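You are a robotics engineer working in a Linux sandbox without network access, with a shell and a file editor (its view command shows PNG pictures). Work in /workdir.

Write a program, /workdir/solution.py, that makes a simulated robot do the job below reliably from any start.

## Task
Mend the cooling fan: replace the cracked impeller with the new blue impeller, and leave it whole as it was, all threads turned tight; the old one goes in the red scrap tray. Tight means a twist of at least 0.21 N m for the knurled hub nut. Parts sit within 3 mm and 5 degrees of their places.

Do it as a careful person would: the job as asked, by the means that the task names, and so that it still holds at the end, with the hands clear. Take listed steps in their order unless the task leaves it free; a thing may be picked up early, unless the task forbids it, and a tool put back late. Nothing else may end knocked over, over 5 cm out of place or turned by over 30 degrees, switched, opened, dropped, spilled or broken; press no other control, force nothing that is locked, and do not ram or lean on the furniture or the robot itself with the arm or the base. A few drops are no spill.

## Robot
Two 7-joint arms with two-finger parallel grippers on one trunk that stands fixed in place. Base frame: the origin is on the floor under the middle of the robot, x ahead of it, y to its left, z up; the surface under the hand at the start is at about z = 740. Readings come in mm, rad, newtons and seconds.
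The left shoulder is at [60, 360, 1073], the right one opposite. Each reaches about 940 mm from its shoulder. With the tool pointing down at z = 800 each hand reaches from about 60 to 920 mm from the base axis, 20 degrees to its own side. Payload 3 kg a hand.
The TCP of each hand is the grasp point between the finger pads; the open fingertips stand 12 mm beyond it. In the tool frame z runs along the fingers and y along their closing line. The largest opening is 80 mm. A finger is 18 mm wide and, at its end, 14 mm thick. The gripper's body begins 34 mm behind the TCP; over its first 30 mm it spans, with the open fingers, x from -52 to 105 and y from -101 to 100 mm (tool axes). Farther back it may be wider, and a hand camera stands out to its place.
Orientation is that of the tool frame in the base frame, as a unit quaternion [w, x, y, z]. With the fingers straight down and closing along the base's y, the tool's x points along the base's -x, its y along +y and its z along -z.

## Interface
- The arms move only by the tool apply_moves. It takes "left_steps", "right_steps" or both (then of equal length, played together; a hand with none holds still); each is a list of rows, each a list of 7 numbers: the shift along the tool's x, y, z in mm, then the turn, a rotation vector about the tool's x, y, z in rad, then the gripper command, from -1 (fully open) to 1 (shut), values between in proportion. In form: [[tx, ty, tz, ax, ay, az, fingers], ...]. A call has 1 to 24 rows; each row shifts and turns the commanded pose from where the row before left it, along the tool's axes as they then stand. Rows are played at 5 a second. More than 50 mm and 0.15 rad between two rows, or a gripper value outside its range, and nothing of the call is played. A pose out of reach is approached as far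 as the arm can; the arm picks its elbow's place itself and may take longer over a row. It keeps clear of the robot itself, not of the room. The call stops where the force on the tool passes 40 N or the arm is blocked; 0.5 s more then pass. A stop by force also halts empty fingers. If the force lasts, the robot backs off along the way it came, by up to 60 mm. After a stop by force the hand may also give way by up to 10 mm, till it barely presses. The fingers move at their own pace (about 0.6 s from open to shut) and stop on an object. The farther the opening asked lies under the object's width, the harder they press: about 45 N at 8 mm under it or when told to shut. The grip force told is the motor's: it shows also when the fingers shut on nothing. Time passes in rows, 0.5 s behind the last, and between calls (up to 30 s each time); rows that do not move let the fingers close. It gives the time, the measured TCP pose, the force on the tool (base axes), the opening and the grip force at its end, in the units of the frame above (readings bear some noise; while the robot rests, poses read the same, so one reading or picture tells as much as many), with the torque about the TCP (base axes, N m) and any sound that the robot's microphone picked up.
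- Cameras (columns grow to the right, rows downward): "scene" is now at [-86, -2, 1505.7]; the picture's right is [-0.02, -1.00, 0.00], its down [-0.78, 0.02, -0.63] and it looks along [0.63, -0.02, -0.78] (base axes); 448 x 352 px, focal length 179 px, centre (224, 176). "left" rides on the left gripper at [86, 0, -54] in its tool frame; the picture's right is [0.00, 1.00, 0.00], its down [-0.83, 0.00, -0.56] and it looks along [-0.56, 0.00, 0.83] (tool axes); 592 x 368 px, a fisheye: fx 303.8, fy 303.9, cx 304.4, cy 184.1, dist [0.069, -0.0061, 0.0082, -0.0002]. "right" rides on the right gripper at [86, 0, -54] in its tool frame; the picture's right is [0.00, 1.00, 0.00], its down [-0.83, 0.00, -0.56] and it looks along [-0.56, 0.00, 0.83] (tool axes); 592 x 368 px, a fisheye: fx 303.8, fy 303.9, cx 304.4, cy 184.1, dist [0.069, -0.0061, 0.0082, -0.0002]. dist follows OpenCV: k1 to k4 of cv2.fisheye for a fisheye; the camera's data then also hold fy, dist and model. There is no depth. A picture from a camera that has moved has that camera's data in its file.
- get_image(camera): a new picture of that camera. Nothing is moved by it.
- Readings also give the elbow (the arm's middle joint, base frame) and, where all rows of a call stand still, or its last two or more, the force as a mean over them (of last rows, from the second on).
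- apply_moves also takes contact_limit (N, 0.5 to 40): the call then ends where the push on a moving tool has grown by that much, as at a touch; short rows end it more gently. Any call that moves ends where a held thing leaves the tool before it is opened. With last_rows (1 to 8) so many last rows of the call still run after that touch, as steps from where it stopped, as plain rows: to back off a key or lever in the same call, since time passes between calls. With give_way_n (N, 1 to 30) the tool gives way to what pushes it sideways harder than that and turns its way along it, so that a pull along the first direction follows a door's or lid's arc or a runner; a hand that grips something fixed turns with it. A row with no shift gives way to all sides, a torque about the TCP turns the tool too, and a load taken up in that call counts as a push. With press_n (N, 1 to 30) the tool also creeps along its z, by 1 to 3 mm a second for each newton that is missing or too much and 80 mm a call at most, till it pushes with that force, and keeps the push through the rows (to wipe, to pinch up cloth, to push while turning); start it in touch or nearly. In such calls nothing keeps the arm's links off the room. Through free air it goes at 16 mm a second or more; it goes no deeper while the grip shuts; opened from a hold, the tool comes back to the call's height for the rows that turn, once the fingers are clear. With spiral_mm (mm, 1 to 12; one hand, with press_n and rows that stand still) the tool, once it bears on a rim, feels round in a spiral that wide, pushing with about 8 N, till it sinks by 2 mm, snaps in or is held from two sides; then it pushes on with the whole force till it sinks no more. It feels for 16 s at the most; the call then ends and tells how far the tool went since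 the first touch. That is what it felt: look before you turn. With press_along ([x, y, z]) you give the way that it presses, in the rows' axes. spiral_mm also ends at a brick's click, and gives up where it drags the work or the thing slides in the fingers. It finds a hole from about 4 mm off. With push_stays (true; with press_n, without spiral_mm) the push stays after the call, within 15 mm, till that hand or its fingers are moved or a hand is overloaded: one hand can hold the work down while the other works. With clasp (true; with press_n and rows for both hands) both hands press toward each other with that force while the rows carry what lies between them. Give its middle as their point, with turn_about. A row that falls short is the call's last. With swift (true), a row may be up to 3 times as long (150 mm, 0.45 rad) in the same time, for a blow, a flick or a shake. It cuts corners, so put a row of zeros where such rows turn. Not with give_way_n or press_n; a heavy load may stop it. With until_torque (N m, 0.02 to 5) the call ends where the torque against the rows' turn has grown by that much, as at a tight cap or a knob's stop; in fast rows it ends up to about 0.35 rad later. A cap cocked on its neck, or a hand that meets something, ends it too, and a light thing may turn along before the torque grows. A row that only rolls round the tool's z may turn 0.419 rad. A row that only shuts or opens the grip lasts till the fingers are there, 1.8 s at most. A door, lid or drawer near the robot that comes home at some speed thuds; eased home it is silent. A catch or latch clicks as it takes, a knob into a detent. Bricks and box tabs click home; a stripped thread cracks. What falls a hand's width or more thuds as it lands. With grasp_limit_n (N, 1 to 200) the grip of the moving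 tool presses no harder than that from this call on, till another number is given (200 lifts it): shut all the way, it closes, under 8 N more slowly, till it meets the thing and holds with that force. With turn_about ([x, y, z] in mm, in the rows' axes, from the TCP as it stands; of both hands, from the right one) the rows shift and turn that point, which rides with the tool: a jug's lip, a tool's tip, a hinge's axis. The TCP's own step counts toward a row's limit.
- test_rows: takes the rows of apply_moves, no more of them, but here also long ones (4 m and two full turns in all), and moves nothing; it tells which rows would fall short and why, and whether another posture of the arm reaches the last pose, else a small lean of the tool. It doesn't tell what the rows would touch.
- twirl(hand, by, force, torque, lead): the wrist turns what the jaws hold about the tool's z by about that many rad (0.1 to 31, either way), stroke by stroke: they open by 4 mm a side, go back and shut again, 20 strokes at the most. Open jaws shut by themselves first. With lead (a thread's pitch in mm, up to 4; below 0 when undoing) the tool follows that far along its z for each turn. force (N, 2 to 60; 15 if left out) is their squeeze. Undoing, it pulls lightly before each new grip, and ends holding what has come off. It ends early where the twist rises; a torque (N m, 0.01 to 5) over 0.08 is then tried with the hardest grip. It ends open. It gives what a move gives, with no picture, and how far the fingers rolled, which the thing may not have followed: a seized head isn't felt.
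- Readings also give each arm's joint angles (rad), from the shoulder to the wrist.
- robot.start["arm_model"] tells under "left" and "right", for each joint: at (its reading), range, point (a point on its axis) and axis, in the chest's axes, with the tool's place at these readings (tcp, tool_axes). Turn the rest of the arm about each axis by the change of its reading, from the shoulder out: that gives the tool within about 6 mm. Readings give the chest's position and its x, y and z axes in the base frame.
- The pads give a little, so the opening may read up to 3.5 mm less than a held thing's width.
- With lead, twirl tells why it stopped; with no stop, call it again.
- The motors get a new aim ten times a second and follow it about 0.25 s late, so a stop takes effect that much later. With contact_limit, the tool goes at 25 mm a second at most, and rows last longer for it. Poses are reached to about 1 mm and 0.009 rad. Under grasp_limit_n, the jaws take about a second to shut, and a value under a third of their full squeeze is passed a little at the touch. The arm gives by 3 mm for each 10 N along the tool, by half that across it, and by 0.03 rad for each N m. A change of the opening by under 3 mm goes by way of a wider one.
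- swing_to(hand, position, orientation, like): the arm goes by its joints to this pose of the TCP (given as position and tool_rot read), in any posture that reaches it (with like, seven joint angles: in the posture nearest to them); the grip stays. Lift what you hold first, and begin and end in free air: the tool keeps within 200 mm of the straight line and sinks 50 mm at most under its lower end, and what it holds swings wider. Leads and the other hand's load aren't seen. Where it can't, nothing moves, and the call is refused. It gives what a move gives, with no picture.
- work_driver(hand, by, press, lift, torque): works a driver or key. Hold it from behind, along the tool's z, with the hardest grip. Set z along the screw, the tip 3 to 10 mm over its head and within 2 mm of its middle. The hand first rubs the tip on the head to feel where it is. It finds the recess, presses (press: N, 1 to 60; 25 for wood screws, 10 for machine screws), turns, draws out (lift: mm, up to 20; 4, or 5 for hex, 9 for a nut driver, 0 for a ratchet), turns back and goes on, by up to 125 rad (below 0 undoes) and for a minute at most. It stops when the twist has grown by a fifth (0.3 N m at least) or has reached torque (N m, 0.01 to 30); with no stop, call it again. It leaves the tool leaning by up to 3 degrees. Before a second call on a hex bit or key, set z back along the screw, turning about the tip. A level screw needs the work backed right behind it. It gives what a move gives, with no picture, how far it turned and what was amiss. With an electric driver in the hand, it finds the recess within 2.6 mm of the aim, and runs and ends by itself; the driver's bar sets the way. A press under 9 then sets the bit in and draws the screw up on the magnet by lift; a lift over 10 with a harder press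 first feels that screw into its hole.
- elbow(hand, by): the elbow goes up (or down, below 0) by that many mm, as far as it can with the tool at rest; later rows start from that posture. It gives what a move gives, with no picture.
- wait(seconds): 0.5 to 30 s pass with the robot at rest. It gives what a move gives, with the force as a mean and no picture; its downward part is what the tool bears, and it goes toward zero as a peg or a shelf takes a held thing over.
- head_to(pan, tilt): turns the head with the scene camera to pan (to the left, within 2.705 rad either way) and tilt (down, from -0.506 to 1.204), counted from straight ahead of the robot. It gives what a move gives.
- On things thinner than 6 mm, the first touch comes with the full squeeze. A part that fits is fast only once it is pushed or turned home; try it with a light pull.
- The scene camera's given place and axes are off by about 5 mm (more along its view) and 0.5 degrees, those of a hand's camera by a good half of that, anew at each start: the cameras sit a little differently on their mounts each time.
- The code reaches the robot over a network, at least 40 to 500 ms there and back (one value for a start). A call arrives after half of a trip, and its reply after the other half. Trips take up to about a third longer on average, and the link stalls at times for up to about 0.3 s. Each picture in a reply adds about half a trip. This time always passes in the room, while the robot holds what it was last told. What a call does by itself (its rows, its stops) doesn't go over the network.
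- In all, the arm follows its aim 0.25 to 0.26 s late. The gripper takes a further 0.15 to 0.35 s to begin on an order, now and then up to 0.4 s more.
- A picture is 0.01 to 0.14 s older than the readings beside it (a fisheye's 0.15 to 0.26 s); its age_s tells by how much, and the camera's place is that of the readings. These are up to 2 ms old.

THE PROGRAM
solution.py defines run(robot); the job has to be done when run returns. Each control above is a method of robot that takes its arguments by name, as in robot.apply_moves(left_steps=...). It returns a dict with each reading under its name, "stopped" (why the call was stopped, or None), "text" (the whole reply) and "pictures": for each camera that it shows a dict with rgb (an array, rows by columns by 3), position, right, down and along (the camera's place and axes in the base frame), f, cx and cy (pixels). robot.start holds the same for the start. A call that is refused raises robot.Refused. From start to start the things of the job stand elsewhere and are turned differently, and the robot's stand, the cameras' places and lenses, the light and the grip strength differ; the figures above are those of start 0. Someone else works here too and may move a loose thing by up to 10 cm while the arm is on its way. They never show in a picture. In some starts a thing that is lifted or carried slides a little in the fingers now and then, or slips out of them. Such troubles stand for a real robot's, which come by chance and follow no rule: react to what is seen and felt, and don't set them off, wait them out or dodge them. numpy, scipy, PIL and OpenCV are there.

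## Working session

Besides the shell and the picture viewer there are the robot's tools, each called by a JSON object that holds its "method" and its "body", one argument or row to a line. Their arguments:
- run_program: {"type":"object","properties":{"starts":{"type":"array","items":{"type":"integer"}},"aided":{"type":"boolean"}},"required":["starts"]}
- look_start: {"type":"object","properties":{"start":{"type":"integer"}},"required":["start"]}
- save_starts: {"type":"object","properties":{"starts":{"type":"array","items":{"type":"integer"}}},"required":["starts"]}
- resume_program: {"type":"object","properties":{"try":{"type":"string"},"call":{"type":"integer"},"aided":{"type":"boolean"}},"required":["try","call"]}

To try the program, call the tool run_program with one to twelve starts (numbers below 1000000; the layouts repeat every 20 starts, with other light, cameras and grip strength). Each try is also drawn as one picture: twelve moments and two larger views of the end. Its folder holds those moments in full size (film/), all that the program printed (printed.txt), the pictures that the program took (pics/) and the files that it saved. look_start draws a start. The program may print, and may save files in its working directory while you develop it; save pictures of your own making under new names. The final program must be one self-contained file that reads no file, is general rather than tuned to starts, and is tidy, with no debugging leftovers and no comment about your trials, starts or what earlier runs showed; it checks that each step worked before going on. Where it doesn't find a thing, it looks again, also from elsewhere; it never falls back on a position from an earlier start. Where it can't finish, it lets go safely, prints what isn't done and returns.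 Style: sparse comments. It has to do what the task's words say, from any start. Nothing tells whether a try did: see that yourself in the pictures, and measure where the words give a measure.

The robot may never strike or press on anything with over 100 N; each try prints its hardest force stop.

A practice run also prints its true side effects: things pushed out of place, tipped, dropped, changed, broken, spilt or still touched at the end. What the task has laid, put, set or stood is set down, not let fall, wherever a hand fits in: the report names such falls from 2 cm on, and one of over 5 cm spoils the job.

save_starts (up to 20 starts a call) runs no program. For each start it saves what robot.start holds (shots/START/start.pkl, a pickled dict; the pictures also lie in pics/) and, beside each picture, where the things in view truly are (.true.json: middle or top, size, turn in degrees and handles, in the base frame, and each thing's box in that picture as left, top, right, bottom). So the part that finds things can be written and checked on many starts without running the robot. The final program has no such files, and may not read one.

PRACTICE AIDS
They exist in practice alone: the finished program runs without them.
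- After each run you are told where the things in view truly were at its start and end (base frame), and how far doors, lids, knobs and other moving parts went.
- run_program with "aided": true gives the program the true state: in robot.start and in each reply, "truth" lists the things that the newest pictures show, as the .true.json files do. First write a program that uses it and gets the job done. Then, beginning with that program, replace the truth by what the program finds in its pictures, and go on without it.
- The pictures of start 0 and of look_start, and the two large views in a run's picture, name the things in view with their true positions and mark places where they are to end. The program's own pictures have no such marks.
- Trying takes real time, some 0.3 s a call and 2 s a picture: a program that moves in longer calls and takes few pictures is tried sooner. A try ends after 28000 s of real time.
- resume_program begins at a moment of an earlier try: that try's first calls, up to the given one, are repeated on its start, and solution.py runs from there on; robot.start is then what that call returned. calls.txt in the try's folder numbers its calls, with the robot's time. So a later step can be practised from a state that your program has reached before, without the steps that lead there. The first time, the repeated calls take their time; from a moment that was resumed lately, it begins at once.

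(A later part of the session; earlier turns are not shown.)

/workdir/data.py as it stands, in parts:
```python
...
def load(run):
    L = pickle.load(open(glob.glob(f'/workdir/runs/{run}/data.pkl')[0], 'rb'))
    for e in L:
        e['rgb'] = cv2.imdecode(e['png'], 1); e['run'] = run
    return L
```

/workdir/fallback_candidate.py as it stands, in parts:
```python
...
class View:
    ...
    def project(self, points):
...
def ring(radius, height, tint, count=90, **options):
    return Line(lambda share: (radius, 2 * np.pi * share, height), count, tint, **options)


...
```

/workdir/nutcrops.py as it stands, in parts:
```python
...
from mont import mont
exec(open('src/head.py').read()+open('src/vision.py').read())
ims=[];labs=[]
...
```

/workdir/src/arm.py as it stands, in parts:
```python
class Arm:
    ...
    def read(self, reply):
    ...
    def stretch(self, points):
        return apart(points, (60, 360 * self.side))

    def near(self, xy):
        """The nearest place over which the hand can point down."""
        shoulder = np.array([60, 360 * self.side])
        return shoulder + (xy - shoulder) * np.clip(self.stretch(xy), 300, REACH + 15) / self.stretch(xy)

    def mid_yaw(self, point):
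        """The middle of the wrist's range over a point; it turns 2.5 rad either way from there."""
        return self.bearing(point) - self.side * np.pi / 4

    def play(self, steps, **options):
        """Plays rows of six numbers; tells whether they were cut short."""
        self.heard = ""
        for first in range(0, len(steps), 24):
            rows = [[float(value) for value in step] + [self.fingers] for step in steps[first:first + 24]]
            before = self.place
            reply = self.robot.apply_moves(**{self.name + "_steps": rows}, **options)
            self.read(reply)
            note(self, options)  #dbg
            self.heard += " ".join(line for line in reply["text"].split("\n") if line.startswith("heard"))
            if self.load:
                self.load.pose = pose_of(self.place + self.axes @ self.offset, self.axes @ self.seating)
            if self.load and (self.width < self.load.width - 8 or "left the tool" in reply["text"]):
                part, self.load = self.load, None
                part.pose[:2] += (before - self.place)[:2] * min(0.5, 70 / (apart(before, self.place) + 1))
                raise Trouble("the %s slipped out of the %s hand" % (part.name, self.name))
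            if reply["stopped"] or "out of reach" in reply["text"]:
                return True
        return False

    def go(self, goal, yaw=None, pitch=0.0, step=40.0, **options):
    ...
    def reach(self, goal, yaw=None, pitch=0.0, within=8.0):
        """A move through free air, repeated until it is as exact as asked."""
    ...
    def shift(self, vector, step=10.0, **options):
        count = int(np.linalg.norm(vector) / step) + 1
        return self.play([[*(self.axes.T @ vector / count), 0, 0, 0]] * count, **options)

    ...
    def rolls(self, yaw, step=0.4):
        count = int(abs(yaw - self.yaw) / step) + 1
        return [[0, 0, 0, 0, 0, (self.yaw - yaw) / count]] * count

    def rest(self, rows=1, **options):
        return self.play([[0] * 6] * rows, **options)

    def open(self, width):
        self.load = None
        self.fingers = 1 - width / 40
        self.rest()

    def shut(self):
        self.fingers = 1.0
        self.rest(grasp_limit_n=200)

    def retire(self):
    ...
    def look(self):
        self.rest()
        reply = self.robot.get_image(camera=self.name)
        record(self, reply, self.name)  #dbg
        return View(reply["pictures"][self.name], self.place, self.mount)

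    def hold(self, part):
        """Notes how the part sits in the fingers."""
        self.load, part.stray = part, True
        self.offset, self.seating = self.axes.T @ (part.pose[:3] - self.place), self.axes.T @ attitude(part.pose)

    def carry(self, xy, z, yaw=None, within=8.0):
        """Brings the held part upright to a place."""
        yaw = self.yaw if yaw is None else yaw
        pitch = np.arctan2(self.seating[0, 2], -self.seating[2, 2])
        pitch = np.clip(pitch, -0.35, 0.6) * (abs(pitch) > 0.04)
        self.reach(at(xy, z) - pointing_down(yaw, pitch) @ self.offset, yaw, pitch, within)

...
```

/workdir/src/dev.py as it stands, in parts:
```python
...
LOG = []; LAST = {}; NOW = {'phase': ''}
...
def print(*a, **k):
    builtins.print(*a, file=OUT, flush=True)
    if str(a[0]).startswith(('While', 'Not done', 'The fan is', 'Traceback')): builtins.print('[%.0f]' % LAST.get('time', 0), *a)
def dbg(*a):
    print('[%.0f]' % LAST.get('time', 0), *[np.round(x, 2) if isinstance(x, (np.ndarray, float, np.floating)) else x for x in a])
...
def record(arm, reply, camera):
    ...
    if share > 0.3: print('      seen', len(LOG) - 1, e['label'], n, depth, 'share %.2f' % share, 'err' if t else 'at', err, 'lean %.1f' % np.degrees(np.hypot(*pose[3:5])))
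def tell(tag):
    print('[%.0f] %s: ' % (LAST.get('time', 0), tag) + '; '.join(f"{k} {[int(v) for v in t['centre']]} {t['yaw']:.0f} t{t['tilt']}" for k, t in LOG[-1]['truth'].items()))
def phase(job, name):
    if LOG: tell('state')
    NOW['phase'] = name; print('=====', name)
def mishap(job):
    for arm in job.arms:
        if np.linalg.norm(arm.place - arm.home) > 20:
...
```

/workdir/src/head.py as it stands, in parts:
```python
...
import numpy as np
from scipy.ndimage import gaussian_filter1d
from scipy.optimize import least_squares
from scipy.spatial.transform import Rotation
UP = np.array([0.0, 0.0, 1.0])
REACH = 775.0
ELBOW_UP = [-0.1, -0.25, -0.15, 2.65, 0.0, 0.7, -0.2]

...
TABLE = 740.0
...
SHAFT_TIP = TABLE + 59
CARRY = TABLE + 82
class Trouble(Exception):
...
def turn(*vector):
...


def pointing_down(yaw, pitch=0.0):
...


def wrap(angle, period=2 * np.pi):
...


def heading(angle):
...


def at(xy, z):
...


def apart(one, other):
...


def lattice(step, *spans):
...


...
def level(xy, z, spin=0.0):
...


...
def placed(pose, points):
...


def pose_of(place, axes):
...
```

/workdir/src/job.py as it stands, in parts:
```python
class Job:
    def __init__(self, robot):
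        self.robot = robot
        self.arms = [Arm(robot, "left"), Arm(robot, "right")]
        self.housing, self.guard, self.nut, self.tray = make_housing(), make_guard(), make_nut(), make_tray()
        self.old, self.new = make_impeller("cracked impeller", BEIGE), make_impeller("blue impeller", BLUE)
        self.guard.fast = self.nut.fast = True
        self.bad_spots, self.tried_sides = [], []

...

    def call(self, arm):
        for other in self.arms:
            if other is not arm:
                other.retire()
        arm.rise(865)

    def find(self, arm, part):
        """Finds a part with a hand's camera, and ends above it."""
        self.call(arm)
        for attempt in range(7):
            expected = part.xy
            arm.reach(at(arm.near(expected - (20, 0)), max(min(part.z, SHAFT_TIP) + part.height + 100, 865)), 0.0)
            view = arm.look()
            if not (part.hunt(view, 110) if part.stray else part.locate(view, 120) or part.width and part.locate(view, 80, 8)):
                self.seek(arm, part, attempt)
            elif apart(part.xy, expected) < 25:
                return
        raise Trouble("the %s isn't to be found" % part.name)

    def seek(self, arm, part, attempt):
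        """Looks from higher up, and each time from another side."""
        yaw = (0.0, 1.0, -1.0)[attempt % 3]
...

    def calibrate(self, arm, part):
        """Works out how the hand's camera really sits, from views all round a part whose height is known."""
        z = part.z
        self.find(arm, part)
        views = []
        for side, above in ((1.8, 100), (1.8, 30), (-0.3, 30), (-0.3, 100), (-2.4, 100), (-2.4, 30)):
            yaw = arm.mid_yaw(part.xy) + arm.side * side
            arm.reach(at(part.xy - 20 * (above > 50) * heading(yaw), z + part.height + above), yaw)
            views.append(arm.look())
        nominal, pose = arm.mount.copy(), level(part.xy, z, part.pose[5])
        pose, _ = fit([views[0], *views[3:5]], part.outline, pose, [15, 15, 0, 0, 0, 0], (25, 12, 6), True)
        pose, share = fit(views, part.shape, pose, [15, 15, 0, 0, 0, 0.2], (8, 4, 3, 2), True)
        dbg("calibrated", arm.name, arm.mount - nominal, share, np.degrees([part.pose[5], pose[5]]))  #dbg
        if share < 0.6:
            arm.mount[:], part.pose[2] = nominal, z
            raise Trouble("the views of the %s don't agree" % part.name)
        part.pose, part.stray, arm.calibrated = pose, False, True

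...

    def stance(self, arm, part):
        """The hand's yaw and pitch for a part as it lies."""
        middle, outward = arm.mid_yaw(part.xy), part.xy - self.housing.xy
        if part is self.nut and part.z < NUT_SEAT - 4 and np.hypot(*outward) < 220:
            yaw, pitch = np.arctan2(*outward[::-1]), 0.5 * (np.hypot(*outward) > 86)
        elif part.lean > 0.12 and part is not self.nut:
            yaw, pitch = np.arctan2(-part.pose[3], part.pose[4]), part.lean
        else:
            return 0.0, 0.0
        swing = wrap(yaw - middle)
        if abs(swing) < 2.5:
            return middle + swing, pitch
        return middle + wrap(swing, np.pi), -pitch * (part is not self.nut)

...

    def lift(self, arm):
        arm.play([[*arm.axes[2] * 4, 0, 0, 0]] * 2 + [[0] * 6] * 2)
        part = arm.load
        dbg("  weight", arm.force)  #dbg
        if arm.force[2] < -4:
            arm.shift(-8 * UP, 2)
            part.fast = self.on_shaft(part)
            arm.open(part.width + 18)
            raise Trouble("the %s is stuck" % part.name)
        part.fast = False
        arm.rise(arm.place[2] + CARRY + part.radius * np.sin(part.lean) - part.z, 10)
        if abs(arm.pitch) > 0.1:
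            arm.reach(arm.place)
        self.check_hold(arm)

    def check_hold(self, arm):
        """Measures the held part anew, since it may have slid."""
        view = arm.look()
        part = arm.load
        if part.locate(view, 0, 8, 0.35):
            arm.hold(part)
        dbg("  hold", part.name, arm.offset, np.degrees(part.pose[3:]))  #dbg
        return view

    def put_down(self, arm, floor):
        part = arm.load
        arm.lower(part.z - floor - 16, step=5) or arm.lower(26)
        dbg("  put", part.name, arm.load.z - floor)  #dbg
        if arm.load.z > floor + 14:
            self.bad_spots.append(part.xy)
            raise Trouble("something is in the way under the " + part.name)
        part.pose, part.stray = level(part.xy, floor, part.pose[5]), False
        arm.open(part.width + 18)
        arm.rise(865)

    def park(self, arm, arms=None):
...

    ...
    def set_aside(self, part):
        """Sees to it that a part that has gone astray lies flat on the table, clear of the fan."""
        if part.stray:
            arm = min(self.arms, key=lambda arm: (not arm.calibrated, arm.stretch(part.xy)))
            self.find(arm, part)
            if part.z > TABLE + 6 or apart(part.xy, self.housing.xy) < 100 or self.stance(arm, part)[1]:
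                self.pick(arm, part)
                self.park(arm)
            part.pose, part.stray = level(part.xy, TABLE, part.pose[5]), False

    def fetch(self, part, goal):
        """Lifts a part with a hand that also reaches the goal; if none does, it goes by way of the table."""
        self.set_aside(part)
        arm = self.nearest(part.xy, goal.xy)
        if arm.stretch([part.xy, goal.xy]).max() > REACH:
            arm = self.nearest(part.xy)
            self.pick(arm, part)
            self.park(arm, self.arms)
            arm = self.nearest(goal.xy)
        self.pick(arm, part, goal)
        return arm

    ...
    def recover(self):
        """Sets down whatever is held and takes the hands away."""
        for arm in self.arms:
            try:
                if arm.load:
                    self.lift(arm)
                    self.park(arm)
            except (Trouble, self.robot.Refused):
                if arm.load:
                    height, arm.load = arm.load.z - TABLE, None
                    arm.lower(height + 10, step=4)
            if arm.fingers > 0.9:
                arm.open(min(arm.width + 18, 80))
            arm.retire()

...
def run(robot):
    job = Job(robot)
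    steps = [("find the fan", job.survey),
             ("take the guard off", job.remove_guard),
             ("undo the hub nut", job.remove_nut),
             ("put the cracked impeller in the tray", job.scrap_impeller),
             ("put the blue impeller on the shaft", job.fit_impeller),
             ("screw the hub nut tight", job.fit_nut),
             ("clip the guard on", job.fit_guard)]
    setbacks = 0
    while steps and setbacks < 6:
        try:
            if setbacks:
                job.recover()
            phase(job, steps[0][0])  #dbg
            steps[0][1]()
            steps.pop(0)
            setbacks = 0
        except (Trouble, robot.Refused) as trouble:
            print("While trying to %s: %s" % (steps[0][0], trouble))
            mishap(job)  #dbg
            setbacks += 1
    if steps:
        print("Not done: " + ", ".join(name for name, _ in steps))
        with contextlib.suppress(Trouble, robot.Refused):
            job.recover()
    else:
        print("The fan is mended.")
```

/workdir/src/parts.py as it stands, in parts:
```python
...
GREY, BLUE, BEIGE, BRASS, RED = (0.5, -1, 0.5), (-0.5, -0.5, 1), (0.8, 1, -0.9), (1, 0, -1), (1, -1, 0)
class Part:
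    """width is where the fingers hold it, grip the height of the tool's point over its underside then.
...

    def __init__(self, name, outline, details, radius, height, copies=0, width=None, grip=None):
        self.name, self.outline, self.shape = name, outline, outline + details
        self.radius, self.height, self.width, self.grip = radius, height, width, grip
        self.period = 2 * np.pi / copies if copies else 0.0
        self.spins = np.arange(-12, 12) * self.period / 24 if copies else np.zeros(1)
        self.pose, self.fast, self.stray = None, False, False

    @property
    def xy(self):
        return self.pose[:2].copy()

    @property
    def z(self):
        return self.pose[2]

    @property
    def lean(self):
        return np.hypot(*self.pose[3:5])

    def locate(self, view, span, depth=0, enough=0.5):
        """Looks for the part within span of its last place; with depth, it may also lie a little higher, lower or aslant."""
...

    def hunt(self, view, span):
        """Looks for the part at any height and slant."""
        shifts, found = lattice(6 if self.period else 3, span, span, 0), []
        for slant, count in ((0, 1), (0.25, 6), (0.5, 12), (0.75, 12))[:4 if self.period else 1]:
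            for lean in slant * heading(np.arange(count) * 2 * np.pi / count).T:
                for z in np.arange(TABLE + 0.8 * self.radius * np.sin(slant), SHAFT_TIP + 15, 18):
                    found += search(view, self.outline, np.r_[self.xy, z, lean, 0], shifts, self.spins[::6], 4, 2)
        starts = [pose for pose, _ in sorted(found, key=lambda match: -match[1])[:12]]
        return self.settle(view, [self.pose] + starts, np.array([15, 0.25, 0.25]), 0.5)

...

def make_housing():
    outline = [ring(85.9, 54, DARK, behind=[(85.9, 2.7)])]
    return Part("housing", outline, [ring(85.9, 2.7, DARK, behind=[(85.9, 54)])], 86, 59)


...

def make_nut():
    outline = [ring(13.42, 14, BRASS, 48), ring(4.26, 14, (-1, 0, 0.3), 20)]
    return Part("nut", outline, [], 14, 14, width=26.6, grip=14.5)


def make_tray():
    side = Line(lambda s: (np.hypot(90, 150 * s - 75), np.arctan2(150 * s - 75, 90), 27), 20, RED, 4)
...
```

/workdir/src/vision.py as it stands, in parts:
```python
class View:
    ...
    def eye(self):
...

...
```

View /workdir/v/m.png

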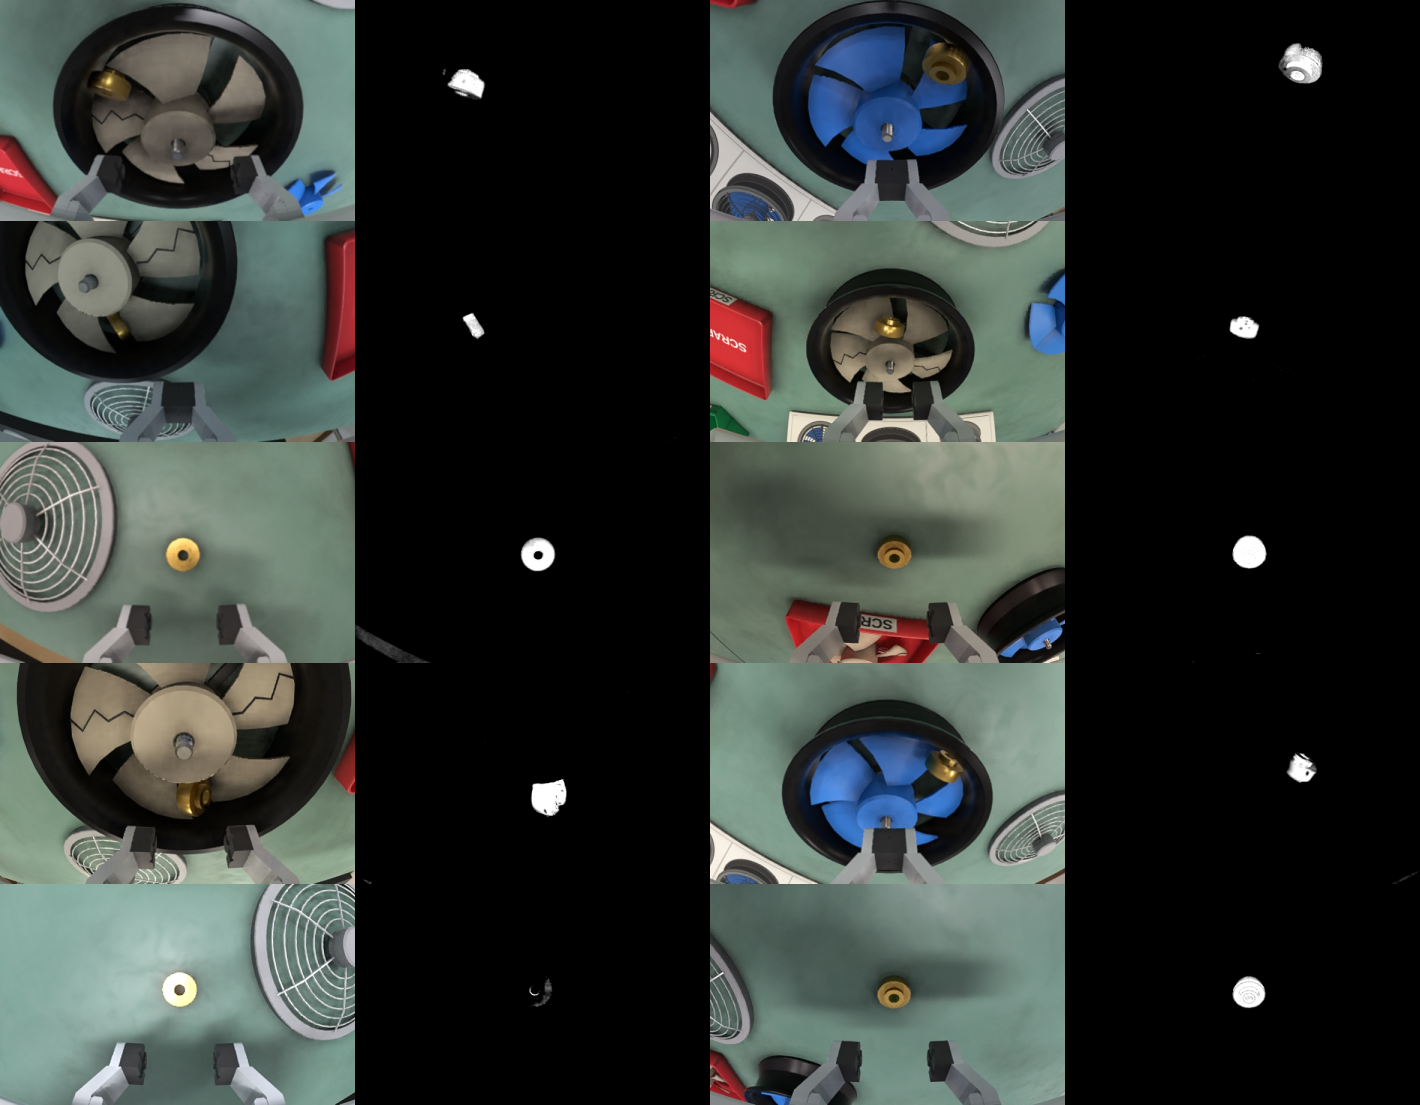

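```bash
cd /workdir && cp -r src v/src_042 && python - <<'E'
import re
def sub(f, a, b, n=1):
    s=open(f).read(); assert s.count(a)>=1, (f,a); assert n!=1 or s.count(a)==1, (f,a,s.count(a)); open(f,'w').write(s.replace(a,b))
sub('src/head.py','from scipy.optimize import least_squares','from scipy.optimize import least_squares, minimize')
sub('src/head.py','ELBOW_UP =','MEETING = np.array([450.0, 0.0, 960.0])\nELBOW_UP =')
sub('src/parts.py','''    @property
    def lean(self):''','''    @property
    def middle(self):
        return placed(self.pose, self.height / 2 * UP)

    @property
    def lean(self):''')
sub('src/parts.py','''        shifts, found = lattice(6 if self.period else 3, span, span, 0), []
        for slant, count in ((0, 1), (0.25, 6), (0.5, 12), (0.75, 12))[:4 if self.period else 1]:''','''        shifts, found = lattice(6, span, span, 0), []
        for slant, count in ((0, 1), (0.25, 6), (0.5, 12), (0.75, 12)):''')
sub('src/parts.py','''def make_housing():''','''class Nut(Part):
    """A brass disc with a collar under it."""

    def __init__(self):
        super().__init__("nut", [ring(13.42, 14, BRASS, 48), ring(4.26, 14, (-1, 0, 0.3), 20)], [], 14, 14, 0, 26.6, 14.5)
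        self.solids = [np.concatenate([ring(radius, z - 9, BRASS, 24).points for z in ends])
                       for radius, ends in ((13.8, (4, 14)), (8, (0, 4)))]

    def sight(self, views, span):
        """Finds it by its colour, whichever way it lies, from views all round."""
        places, votes, masks = lattice(4, span, span, 36) + at(self.xy, TABLE + 40), 0, []
        for view in views:
            warm = view.rgb[..., :2].min(-1)
            masks.append(np.clip(5 * (warm - view.rgb[..., 2] - 4) / (warm + 10) - 1, 0, 1))
            size = 28 * view.lens["f"] / np.linalg.norm(at(self.xy, TABLE) - view.eye())
            blobs = cv2.GaussianBlur(masks[-1], None, size / 4) - cv2.GaussianBlur(masks[-1], None, size)
            votes += map_coordinates(np.sqrt(np.maximum(blobs, 0)), view.project(places).T[::-1], order=1)
        place = places[votes.argmax()]

        def misfit(change, axes):
            total, axes = 0, axes @ turn(*change[3:] / 10, 0)
            for view, mask in zip(views, masks):
                drawn = np.zeros(mask.shape, np.uint8)
                for solid in self.solids:
                    pixels = view.project(solid @ axes.T + place + change[:3])
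                    cv2.fillConvexPoly(drawn, cv2.convexHull(np.int32(16 * pixels)), 1, shift=4)
                total += (0.4 - cv2.mean(mask, drawn)[0]) * cv2.countNonZero(drawn)
            return total

        dbg("  votes", votes.max(), place)  #dbg
        if votes.max() < 0.9:
            return False
        options = {"initial_simplex": 3 * np.eye(6, 5, -1), "maxfev": 200}
        starts = [turn(*side * np.pi / 2) @ turn(0, flip, 0) for side in np.eye(3) for flip in (0, np.pi)]
        starts = [turn(0, 0, yaw) @ turn(0, lean, 0) for yaw in range(6) for lean in (0.7, 1.6, 2.5)]
        fits = [(minimize(misfit, np.zeros(5), (axes,), "Nelder-Mead", options=options), axes) for axes in starts]
        best, axes = min(fits, key=lambda match: match[0].fun)
        axes, disc = axes @ turn(*best.x[3:] / 10, 0), place + best.x[:3]
        # Lying flat, the collar is hidden, and the disc's height tells the way up.
        if abs(axes[2, 2]) > 0.85 and disc[2] < TABLE + 12:
            axes = turn(0, 3.14 * (disc[2] < TABLE + 7), 0)
        self.pose = pose_of(disc - 9 * axes[:, 2], axes)
        sighted(self, disc, best.fun)  #dbg
        return True


def make_housing():''')
sub('src/parts.py','''        starts = [turn(*side * np.pi / 2) @ turn(0, flip, 0) for side in np.eye(3) for flip in (0, np.pi)]
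''','')
sub('src/parts.py','''def make_nut():
    outline = [ring(13.42, 14, BRASS, 48), ring(4.26, 14, (-1, 0, 0.3), 20)]
    return Part("nut", outline, [], 14, 14, width=26.6, grip=14.5)


''','')
sub('src/head.py','import gaussian_filter1d','import gaussian_filter1d, map_coordinates')
sub('lib.py','make_nut()','Nut()')
sub('src/arm.py','(self.width < self.load.width - 8 or','(self.width < 9 or')
sub('src/arm.py','* (abs(pitch) > 0.04)','* (0.04 < abs(pitch) < 2.3)')
J='src/job.py'
sub(J,'make_nut()','Nut()')
sub(J,'''            if not (part.hunt(view, 110) if part.stray else part.locate(view, 120) or part.width and part.locate(view, 80, 8)):
                self.seek(arm, part, attempt)
            elif apart(part.xy, expected) < 25:
                return
''','''            if not (part.hunt(view, 110) if part.stray else part.locate(view, 120) or part.width and part.locate(view, 80, 8)):
                if part is self.nut:
                    part.stray = True
                    break
                self.seek(arm, part, attempt)
            elif apart(part.xy, expected) < 25:
                return
''')
sub(J,'''    def calibrate(self, arm, part):''','''    def sight_nut(self):
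        """Finds out how the dropped nut lies, and tells which hand is over it."""
        nut, z, swings = self.nut, 880, [-2, 0, 2]
        for _ in range(5):
            arm, aim, views = self.hand_for(nut), nut.xy, []
            self.call(arm)
            for swing in sorted(swings, reverse=arm.yaw > arm.mid_yaw(aim)):
                yaw = arm.mid_yaw(aim) + swing
                arm.reach(at(arm.near(aim - 20 * heading(yaw)), z), yaw)
                views.append(arm.look())
            found = nut.sight(views, z - 680)
            if found and z < 900 and apart(nut.xy, aim) < 40:
                return arm
            z = 880 if found else min(z + 100, 1080)
        raise Trouble("the nut isn't to be found")

    def calibrate(self, arm, part):''')
sub(J,'''    def call(self, arm):''','''    def hand_for(self, part):
        return min(self.arms, key=lambda arm: (not arm.calibrated, arm.stretch(part.xy)))

    def call(self, arm):''')
a=open(J).read(); i=a.index('    def stance'); j=a.index('    def lift')
a=a[:i]+'''    def neighbour(self):
        """The part that leaves the hand little room at the nut, if any."""
        margins = {self.housing: 130, self.guard: 30, self.new: 30, self.tray: 10}
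        for part, margin in margins.items():
            if apart(part.xy, self.nut.middle) < part.radius + margin and self.nut.middle[2] < SHAFT_TIP - 8:
                return part

    def stance(self, arm, part):
        """The hand's yaw and pitch for a part as it lies."""
        middle, beside = arm.mid_yaw(part.xy), part is self.nut and self.neighbour()
        if beside:
            swing = wrap(np.arctan2(*(part.middle[:2] - beside.xy)[::-1]) - middle)
            if beside is self.housing and apart(part.middle, beside.xy) > beside.radius:
                return middle + np.clip(swing, -2.5, 2.5), 0.5
            return middle + wrap(swing, np.pi), 0.0
        if not 0.12 < part.lean < 2.7:
            return 0.0, 0.0
        swing = wrap(np.arctan2(-part.pose[3], part.pose[4]) - middle)
        if abs(swing) < 2.5:
            return middle + swing, min(part.lean, 0.75)
        return middle + wrap(swing, np.pi), -min(part.lean, 0.35 if part is self.nut else 0.75)

    def grasp(self, arm, part, yaw, pitch=0.0):
        def grip():
            return part.middle + (part.grip - part.height / 2) * back

        back, tumbled = -pointing_down(yaw, pitch)[:, 2], part is self.nut and part.stray
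        arm.open(part.width + (18 if part.period else 12))
        for _ in range(4):
            aim = part.xy
            arm.reach(grip() + max(28, SHAFT_TIP + 18 - grip()[2]) * back, yaw, pitch, within=0.7)
            if not (tumbled or part.locate(arm.look(), 24, 4, 0.45)):
                raise Trouble("the %s isn't under the hand" % part.name)
            if apart(part.xy, aim) < 1:
                break
        touched = arm.go(grip(), yaw, pitch, step=4, contact_limit=3)
        arm.shut()
        dbg("  grasp", part.name, touched, arm.place - grip(), arm.width, np.degrees([yaw, pitch]))  #dbg
        if not (arm.fits(part.width) or tumbled and arm.width > 9):
            part.stray = not part.fast
            raise Trouble("the fingers missed the " + part.name)
        arm.hold(part)

'''+a[j:]
open(J,'w').write(a)
sub(J,'''        if part.locate(view, 0, 8, 0.35):''','''        if (part.period or part.lean < 0.6) and part.locate(view, 0, 8, 0.35):''')
sub(J,'if arm.load.z > floor + 14:','if arm.load.middle[2] > floor + part.height / 2 + 14:')
sub(J,'''        if part.stray:
            arm = min(self.arms, key=lambda arm: (not arm.calibrated, arm.stretch(part.xy)))
''','''        if part.stray and part is self.nut:
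            self.right_nut()
        elif part.stray:
            arm = self.hand_for(part)
''')
sub(J,'''    def fetch(self, part, goal):''','''    def right_nut(self):
        """Gets the dropped nut out into the open, then tips or turns it over until it stands on its collar."""
        nut = self.nut
        for _ in range(6):
            arm = self.sight_nut()
            in_the_open = nut.middle[2] < TABLE + 18 and not self.neighbour()
            if in_the_open and nut.lean < 0.12:
                nut.pose, nut.stray = level(nut.xy, TABLE), False
                return
            outward = nut.middle[:2] - self.housing.xy
            if self.neighbour() and 49 < np.hypot(*outward) < 72:
                nut.pose[:2] -= outward * (1 - 49 / np.hypot(*outward))
            self.grasp(arm, nut, *self.stance(arm, nut))
            self.lift(arm)
            if in_the_open and nut.lean > 2.7:
                self.park(self.hand_over(arm), self.arms)
            else:
                self.park(arm)
            nut.stray = True
        raise Trouble("the nut doesn't stand upright")

    def hand_over(self, giver):
        """The other hand takes the nut from the far side; tells which hand has it then."""
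        taker, nut = self.arms[self.arms[0] is giver], self.nut
        taker.open(60)
        for arm, gap in ((giver, 0), (taker, 80)):
            arm.reach(MEETING + (0, gap * arm.side, 0), -arm.side * np.pi / 2, -np.pi / 2)
            arm.play(arm.rolls(arm.yaw + np.pi / 4))
            dbg("  meeting", arm.name, arm.place, arm.axes[:, 2], arm.axes[:, 1], arm.joints)  #dbg
        for gap in (40, 30, 7.5):
            touched = taker.shift(nut.middle - gap * taker.axes[:, 2] - taker.place, 5, contact_limit=3)
            dbg("  taker", touched, taker.place - nut.middle, taker.force)  #dbg
        record(taker, self.robot.get_image(camera=taker.name), taker.name)  #dbg
        taker.shut()
        dbg("  taken", taker.width, taker.force)  #dbg
        if taker.fits(nut.width):
            taker.hold(nut)
        else:
            giver, taker = taker, giver
        giver.open(60)
        giver.shift(-80 * giver.axes[:, 2])
        giver.retire()
        return taker

    def fetch(self, part, goal):''')
sub(J,'''                if arm.load:
                    self.lift(arm)
                    self.park(arm)
            except''','''                if arm.load:
                    self.lift(arm)
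                    part = arm.load
                    self.park(arm)
                    part.stray = True
            except''')
sub(J,'setbacks < 6','setbacks < 8')
sub('src/dev.py','def tell(tag):','''def sighted(nut, disc, fun):
    t = next((e['truth']['nut'] for e in LOG[:-4:-1] if 'nut' in e['truth']), None)
    dbg('  sighted', len(LOG) - 3, 'disc', disc, 'lean %.0f dir %.0f' % (np.degrees(nut.lean), np.degrees(np.arctan2(-nut.pose[3], nut.pose[4]))), 'fun %.0f' % fun, t and ('err', (nut.middle - t['centre']).round(1), 'true', t['centre'], 't', t['tilt']))
def tell(tag):''')
sub('lib.py','SEEN=[]','SEEN=[]\ndef dbg(*a): pass\ndef sighted(*a): pass')
E
cat > src/drops.py <<'E'

ROUNDS = 5
def trial(robot):
    job = Job(robot); nut = job.nut
    rng = np.random.default_rng(int(abs(robot.start['pictures']['scene']['position'][0]) * 1000 + robot.start['pictures']['scene']['f'] * 100) + SEED)
    def attempt(name, step):
        for k in range(6):
            try:
                if k: job.recover()
                phase(job, name); step(); return k
            except (Trouble, robot.Refused) as trouble:
                print('Trouble: %s: %s' % (name, trouble)); mishap(job)
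    for name, step in (('survey', job.survey), ('guard', job.remove_guard), ('nut', job.remove_nut)):
        if attempt(name, step) is None: return print('Not done', name)
    results = []
    for n in range(ROUNDS):
        over_fan = n >= ROUNDS - 2
        def drop():
            arm = job.fetch(nut, job.housing)
            away = nut.xy - job.housing.xy; away /= np.linalg.norm(away)
            d = rng.uniform(5, 85) if over_fan else rng.uniform(100, 230)
            goal = job.housing.xy + d * away
            arm.carry(goal, CARRY if over_fan else rng.uniform(785, 822) if d > 190 else CARRY)
            if not over_fan and rng.random() < 0.6: arm.reach(arm.place + (0, 0, 15), arm.yaw, rng.uniform(0.5, 1.3))
            arm.open(45); arm.reach(at(arm.place, 880)); arm.rest(5)
            print('DROP at %.0f' % d)
        if attempt('drop %d' % n, drop) is None: break
        mishap(job); t = LOG[-1]['truth'].get('nut')
        k = attempt('right %d' % n, lambda: job.set_aside(nut))
        mishap(job); u = LOG[-1]['truth'].get('nut')
        results.append('%s->%s(%s)' % (t and 'r%.0f z%.0f t%.0f' % (apart(t['centre'], job.housing.xy), t['centre'][2], t['tilt']), u and 'z%.0f t%.0f' % (u['centre'][2], u['tilt']), k))
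        if k is None: break
    builtins.print('; '.join(results)); print('RESULTS', results)
    job.recover()
_run = trial
SEED = 0
E
./mk.sh drops.py
```

```text
1209 ../solution.py
```

{"method": "run_program", "body": {
  "starts": [0,1,2,3,4,5,6,7,8,9],
  "aided": true
}}

```text
start 0: the program ran to its end; ended at 1398 s after 786 calls; force stops 1, the hardest at 40 N; side effects: none; picture: runs/043_start0/film.png
truly, at the start (base frame, mm): fan housing middle [479.0, 3.0, 770.0], turned -108.0 degrees; blue impeller middle [591.0, 336.0, 756.0], turned -85.0 degrees; knurled hub nut middle [479.0, 3.0, 795.0], turned -108.0 degrees; finger guard middle [479.0, 3.0, 808.0], turned -108.0 degrees; cracked impeller middle [479.0, 3.0, 772.0], turned -108.0 degrees; red scrap tray top [592.0, -272.0, 744.0], turned -99.0 degrees; red scrap tray middle [592.0, -272.0, 754.0], turned -99.0 degrees; leaflet middle [851.0, 12.0, 873.0], turned -80.0 degrees
truly, at the end (base frame, mm): fan housing middle [473.0, 6.0, 770.0], turned -107.0 degrees; blue impeller middle [591.0, 336.0, 756.0], turned -85.0 degrees; knurled hub nut middle [333.0, -174.0, 747.0], turned -81.0 degrees; finger guard middle [359.0, 195.0, 758.0], turned -76.0 degrees; cracked impeller middle [473.0, 6.0, 772.0], turned -106.0 degrees; red scrap tray top [592.0, -272.0, 744.0], turned -99.0 degrees; red scrap tray middle [592.0, -272.0, 754.0], turned -99.0 degrees
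r154 z747 t180->z747 t0(1); r136 z758 t164->z747 t0(3); r254 z747 t0->z747 t0(0); r59 z780 t9->z747 t0(0); r83 z802 t0->z747 t0(0)

start 1: the program ran to its end; ended at 1185 s after 699 calls; force stops 0; side effects: none; picture: runs/043_start1/film.png
truly, at the start (base frame, mm): fan housing middle [540.0, 53.0, 770.0], turned -112.0 degrees; blue impeller middle [723.0, 278.0, 756.0], turned 86.0 degrees; knurled hub nut middle [540.0, 53.0, 795.0], turned -112.0 degrees; finger guard middle [540.0, 53.0, 808.0], turned -112.0 degrees; cracked impeller middle [540.0, 52.0, 772.0], turned -112.0 degrees; red scrap tray top [670.0, -254.0, 744.0], turned -91.0 degrees; red scrap tray middle [670.0, -254.0, 754.0], turned -91.0 degrees; leaflet middle [887.0, -74.0, 873.0], turned -90.0 degrees
truly, at the end (base frame, mm): fan housing middle [539.0, 56.0, 770.0], turned -110.0 degrees; blue impeller middle [723.0, 278.0, 756.0], turned 86.0 degrees; knurled hub nut middle [488.0, 29.0, 754.0], turned -123.0 degrees; finger guard middle [350.0, 174.0, 758.0], turned -81.0 degrees; cracked impeller middle [539.0, 56.0, 772.0], turned -110.0 degrees; red scrap tray top [670.0, -254.0, 744.0], turned -91.0 degrees; red scrap tray middle [670.0, -254.0, 754.0], turned -91.0 degrees
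r295 z747 t0->z747 t0(0); r99 z747 t0->z747 t0(0); r235 z747 t180->z747 t0(0); r50 z754 t90->z754 t90(None)

start 2: the program ran to its end; ended at 571 s after 371 calls; force stops 0; side effects: fr nut on the floor; picture: runs/043_start2/film.png
truly, at the start (base frame, mm): fan housing middle [640.0, 127.0, 770.0], turned -87.0 degrees; blue impeller middle [597.0, 376.0, 756.0], turned -12.0 degrees; knurled hub nut middle [640.0, 127.0, 795.0], turned -87.0 degrees; finger guard middle [640.0, 127.0, 808.0], turned -87.0 degrees; cracked impeller middle [640.0, 127.0, 772.0], turned -87.0 degrees; red scrap tray top [644.0, -137.0, 744.0], turned -115.0 degrees; red scrap tray middle [644.0, -137.0, 754.0], turned -115.0 degrees; leaflet middle [923.0, 128.0, 873.0], turned -90.0 degrees
truly, at the end (base frame, mm): fan housing middle [640.0, 128.0, 770.0], turned -87.0 degrees; blue impeller middle [597.0, 376.0, 756.0], turned -12.0 degrees; finger guard middle [436.0, 221.0, 758.0], turned -44.0 degrees; cracked impeller middle [640.0, 128.0, 772.0], turned -87.0 degrees; red scrap tray top [644.0, -137.0, 744.0], turned -115.0 degrees; red scrap tray middle [644.0, -137.0, 754.0], turned -115.0 degrees
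r854 z14 t90->None(None)

start 3: the program ran to its end; ended at 1313 s after 733 calls; force stops 0; side effects: none; picture: runs/043_start3/film.png
truly, at the start (base frame, mm): fan housing middle [615.0, -60.0, 770.0], turned -78.0 degrees; blue impeller middle [659.0, 188.0, 756.0], turned 98.0 degrees; knurled hub nut middle [615.0, -60.0, 795.0], turned -78.0 degrees; finger guard middle [615.0, -60.0, 808.0], turned -78.0 degrees; cracked impeller middle [615.0, -60.0, 772.0], turned -78.0 degrees; red scrap tray top [609.0, -312.0, 744.0], turned -103.0 degrees; red scrap tray middle [609.0, -312.0, 754.0], turned -103.0 degrees; leaflet middle [909.0, 58.0, 873.0], turned -91.0 degrees
truly, at the end (base frame, mm): fan housing middle [610.0, -61.0, 770.0], turned -76.0 degrees; blue impeller middle [659.0, 188.0, 756.0], turned 98.0 degrees; knurled hub nut middle [603.0, -9.0, 747.0], turned -54.0 degrees; finger guard middle [405.0, -139.0, 758.0], turned -99.0 degrees; cracked impeller middle [610.0, -61.0, 772.0], turned -66.0 degrees; red scrap tray top [609.0, -312.0, 744.0], turned -103.0 degrees; red scrap tray middle [609.0, -312.0, 754.0], turned -103.0 degrees
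r135 z747 t0->z747 t0(0); r165 z747 t0->z747 t0(1); r277 z754 t90->z747 t0(0); r49 z755 t121->None(None)

start 4: the program ran to its end; ended at 1159 s after 626 calls; force stops 0; side effects: none; picture: runs/043_start4/film.png
truly, at the start (base frame, mm): fan housing middle [685.0, -63.0, 770.0], turned -88.0 degrees; blue impeller middle [558.0, 190.0, 756.0], turned 23.0 degrees; knurled hub nut middle [685.0, -63.0, 795.0], turned -88.0 degrees; finger guard middle [685.0, -63.0, 808.0], turned -88.0 degrees; cracked impeller middle [685.0, -63.0, 772.0], turned -88.0 degrees; red scrap tray top [611.0, -308.0, 744.0], turned -89.0 degrees; red scrap tray middle [611.0, -308.0, 754.0], turned -89.0 degrees; leaflet middle [961.0, 44.0, 873.0], turned -87.0 degrees
truly, at the end (base frame, mm): fan housing middle [685.0, -63.0, 770.0], turned -87.0 degrees; blue impeller middle [558.0, 190.0, 756.0], turned 23.0 degrees; knurled hub nut middle [410.0, -290.0, 747.0], turned 123.0 degrees; finger guard middle [461.0, -100.0, 758.0], turned -99.0 degrees; cracked impeller middle [685.0, -63.0, 772.0], turned -87.0 degrees; red scrap tray top [610.0, -303.0, 744.0], turned -89.0 degrees; red scrap tray middle [610.0, -303.0, 754.0], turned -89.0 degrees
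r181 z747 t0->z747 t0(1); r184 z747 t0->z747 t0(3); r139 z747 t0->z747 t0(0); r82 z802 t0->z747 t0(0); r22 z795 t0->z747 t0(0)

start 5: the program ran to its end; ended at 1543 s after 887 calls; force stops 0; side effects: none; picture: runs/043_start5/film.png
truly, at the start (base frame, mm): fan housing middle [660.0, 49.0, 770.0], turned -103.0 degrees; blue impeller middle [691.0, 275.0, 756.0], turned -95.0 degrees; knurled hub nut middle [660.0, 49.0, 795.0], turned -103.0 degrees; finger guard middle [660.0, 49.0, 808.0], turned -103.0 degrees; cracked impeller middle [660.0, 49.0, 772.0], turned -103.0 degrees; red scrap tray top [631.0, -271.0, 744.0], turned -111.0 degrees; red scrap tray middle [631.0, -271.0, 754.0], turned -111.0 degrees; leaflet middle [908.0, -5.0, 873.0], turned -92.0 degrees
truly, at the end (base frame, mm): fan housing middle [661.0, 52.0, 770.0], turned -102.0 degrees; blue impeller middle [691.0, 275.0, 756.0], turned -95.0 degrees; finger guard middle [472.0, 168.0, 758.0], turned -64.0 degrees; cracked impeller middle [661.0, 52.0, 772.0], turned -86.0 degrees; red scrap tray top [631.0, -271.0, 744.0], turned -111.0 degrees; red scrap tray middle [631.0, -271.0, 754.0], turned -111.0 degrees
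r224 z747 t0->z747 t0(0); r284 z747 t180->z747 t0(0); r279 z754 t90->z747 t0(0); r54 z750 t34->z750 t32(None)

start 6: the program ran to its end; ended at 1020 s after 673 calls; force stops 0; side effects: none; picture: runs/043_start6/film.png
truly, at the start (base frame, mm): fan housing middle [613.0, 59.0, 770.0], turned -89.0 degrees; blue impeller middle [677.0, 285.0, 756.0], turned 143.0 degrees; knurled hub nut middle [613.0, 59.0, 795.0], turned -89.0 degrees; finger guard middle [613.0, 59.0, 808.0], turned -89.0 degrees; cracked impeller middle [613.0, 59.0, 772.0], turned -89.0 degrees; red scrap tray top [618.0, -231.0, 744.0], turned -68.0 degrees; red scrap tray middle [618.0, -231.0, 754.0], turned -68.0 degrees
truly, at the end (base frame, mm): fan housing middle [613.0, 59.0, 770.0], turned -89.0 degrees; blue impeller middle [677.0, 285.0, 756.0], turned 143.0 degrees; finger guard middle [411.0, 161.0, 758.0], turned -55.0 degrees; cracked impeller middle [613.0, 60.0, 772.0], turned -75.0 degrees; red scrap tray top [618.0, -231.0, 744.0], turned -68.0 degrees; red scrap tray middle [618.0, -231.0, 754.0], turned -68.0 degrees
r176 z747 t0->z747 t0(0); r181 z747 t0->z747 t0(0); r163 z747 t0->z747 t0(1); r58 z772 t47->z748 t6(None)

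start 7: the program ran to its end; ended at 536 s after 322 calls; force stops 0; side effects: none; picture: runs/043_start7/film.png
truly, at the start (base frame, mm): fan housing middle [617.0, -36.0, 770.0], turned -91.0 degrees; blue impeller middle [479.0, 182.0, 756.0], turned -78.0 degrees; knurled hub nut middle [617.0, -36.0, 795.0], turned -91.0 degrees; finger guard middle [617.0, -36.0, 808.0], turned -91.0 degrees; cracked impeller middle [617.0, -36.0, 772.0], turned -91.0 degrees; red scrap tray top [504.0, -273.0, 744.0], turned -99.0 degrees; red scrap tray middle [504.0, -273.0, 754.0], turned -99.0 degrees; leaflet middle [873.0, -66.0, 873.0], turned -84.0 degrees
truly, at the end (base frame, mm): fan housing middle [611.0, -36.0, 770.0], turned -88.0 degrees; blue impeller middle [479.0, 182.0, 756.0], turned -78.0 degrees; knurled hub nut middle [436.0, -123.0, 747.0], turned 79.0 degrees; finger guard middle [385.0, -34.0, 758.0], turned -87.0 degrees; cracked impeller middle [611.0, -36.0, 772.0], turned -88.0 degrees; red scrap tray top [514.0, -220.0, 744.0], turned -83.0 degrees; red scrap tray middle [514.0, -220.0, 754.0], turned -83.0 degrees
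r206 z747 t0->z747 t0(None)

start 8: the program ran to its end; ended at 1485 s after 910 calls; force stops 0; side effects: none; picture: runs/043_start8/film.png
truly, at the start (base frame, mm): fan housing middle [499.0, 31.0, 770.0], turned -56.0 degrees; blue impeller middle [561.0, 265.0, 756.0], turned 178.0 degrees; knurled hub nut middle [499.0, 31.0, 795.0], turned -56.0 degrees; finger guard middle [499.0, 31.0, 808.0], turned -56.0 degrees; cracked impeller middle [499.0, 31.0, 772.0], turned -56.0 degrees; red scrap tray top [556.0, -217.0, 744.0], turned -102.0 degrees; red scrap tray middle [556.0, -217.0, 754.0], turned -102.0 degrees; leaflet middle [824.0, 77.0, 873.0], turned -88.0 degrees
truly, at the end (base frame, mm): fan housing middle [494.0, 28.0, 770.0], turned -55.0 degrees; blue impeller middle [561.0, 265.0, 756.0], turned 178.0 degrees; finger guard middle [366.0, 203.0, 758.0], turned -21.0 degrees; cracked impeller middle [495.0, 28.0, 772.0], turned -25.0 degrees; red scrap tray top [556.0, -217.0, 744.0], turned -102.0 degrees; red scrap tray middle [556.0, -217.0, 754.0], turned -102.0 degrees
r343 z747 t180->z747 t0(2); r169 z749 t19->z747 t0(5); r139 z747 t0->z747 t0(0); r59 z777 t156->z747 t0(1); r58 z753 t56->z747 t0(None)

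start 9: the program ran to its end; ended at 564 s after 380 calls; force stops 0; side effects: none; picture: runs/043_start9/film.png
truly, at the start (base frame, mm): fan housing middle [654.0, 33.0, 770.0], turned -109.0 degrees; blue impeller middle [582.0, 276.0, 756.0], turned -39.0 degrees; knurled hub nut middle [654.0, 33.0, 795.0], turned -109.0 degrees; finger guard middle [654.0, 33.0, 808.0], turned -109.0 degrees; cracked impeller middle [654.0, 33.0, 772.0], turned -109.0 degrees; red scrap tray top [547.0, -220.0, 744.0], turned -115.0 degrees; red scrap tray middle [547.0, -220.0, 754.0], turned -115.0 degrees
truly, at the end (base frame, mm): fan housing middle [653.0, 34.0, 770.0], turned -110.0 degrees; blue impeller middle [582.0, 276.0, 756.0], turned -39.0 degrees; finger guard middle [451.0, 130.0, 758.0], turned -76.0 degrees; cracked impeller middle [653.0, 34.0, 772.0], turned -92.0 degrees; red scrap tray top [547.0, -220.0, 744.0], turned -115.0 degrees; red scrap tray middle [547.0, -220.0, 754.0], turned -115.0 degrees; leaflet middle [905.0, 158.0, 873.0], turned -90.0 degrees
[562] Not done nut
```

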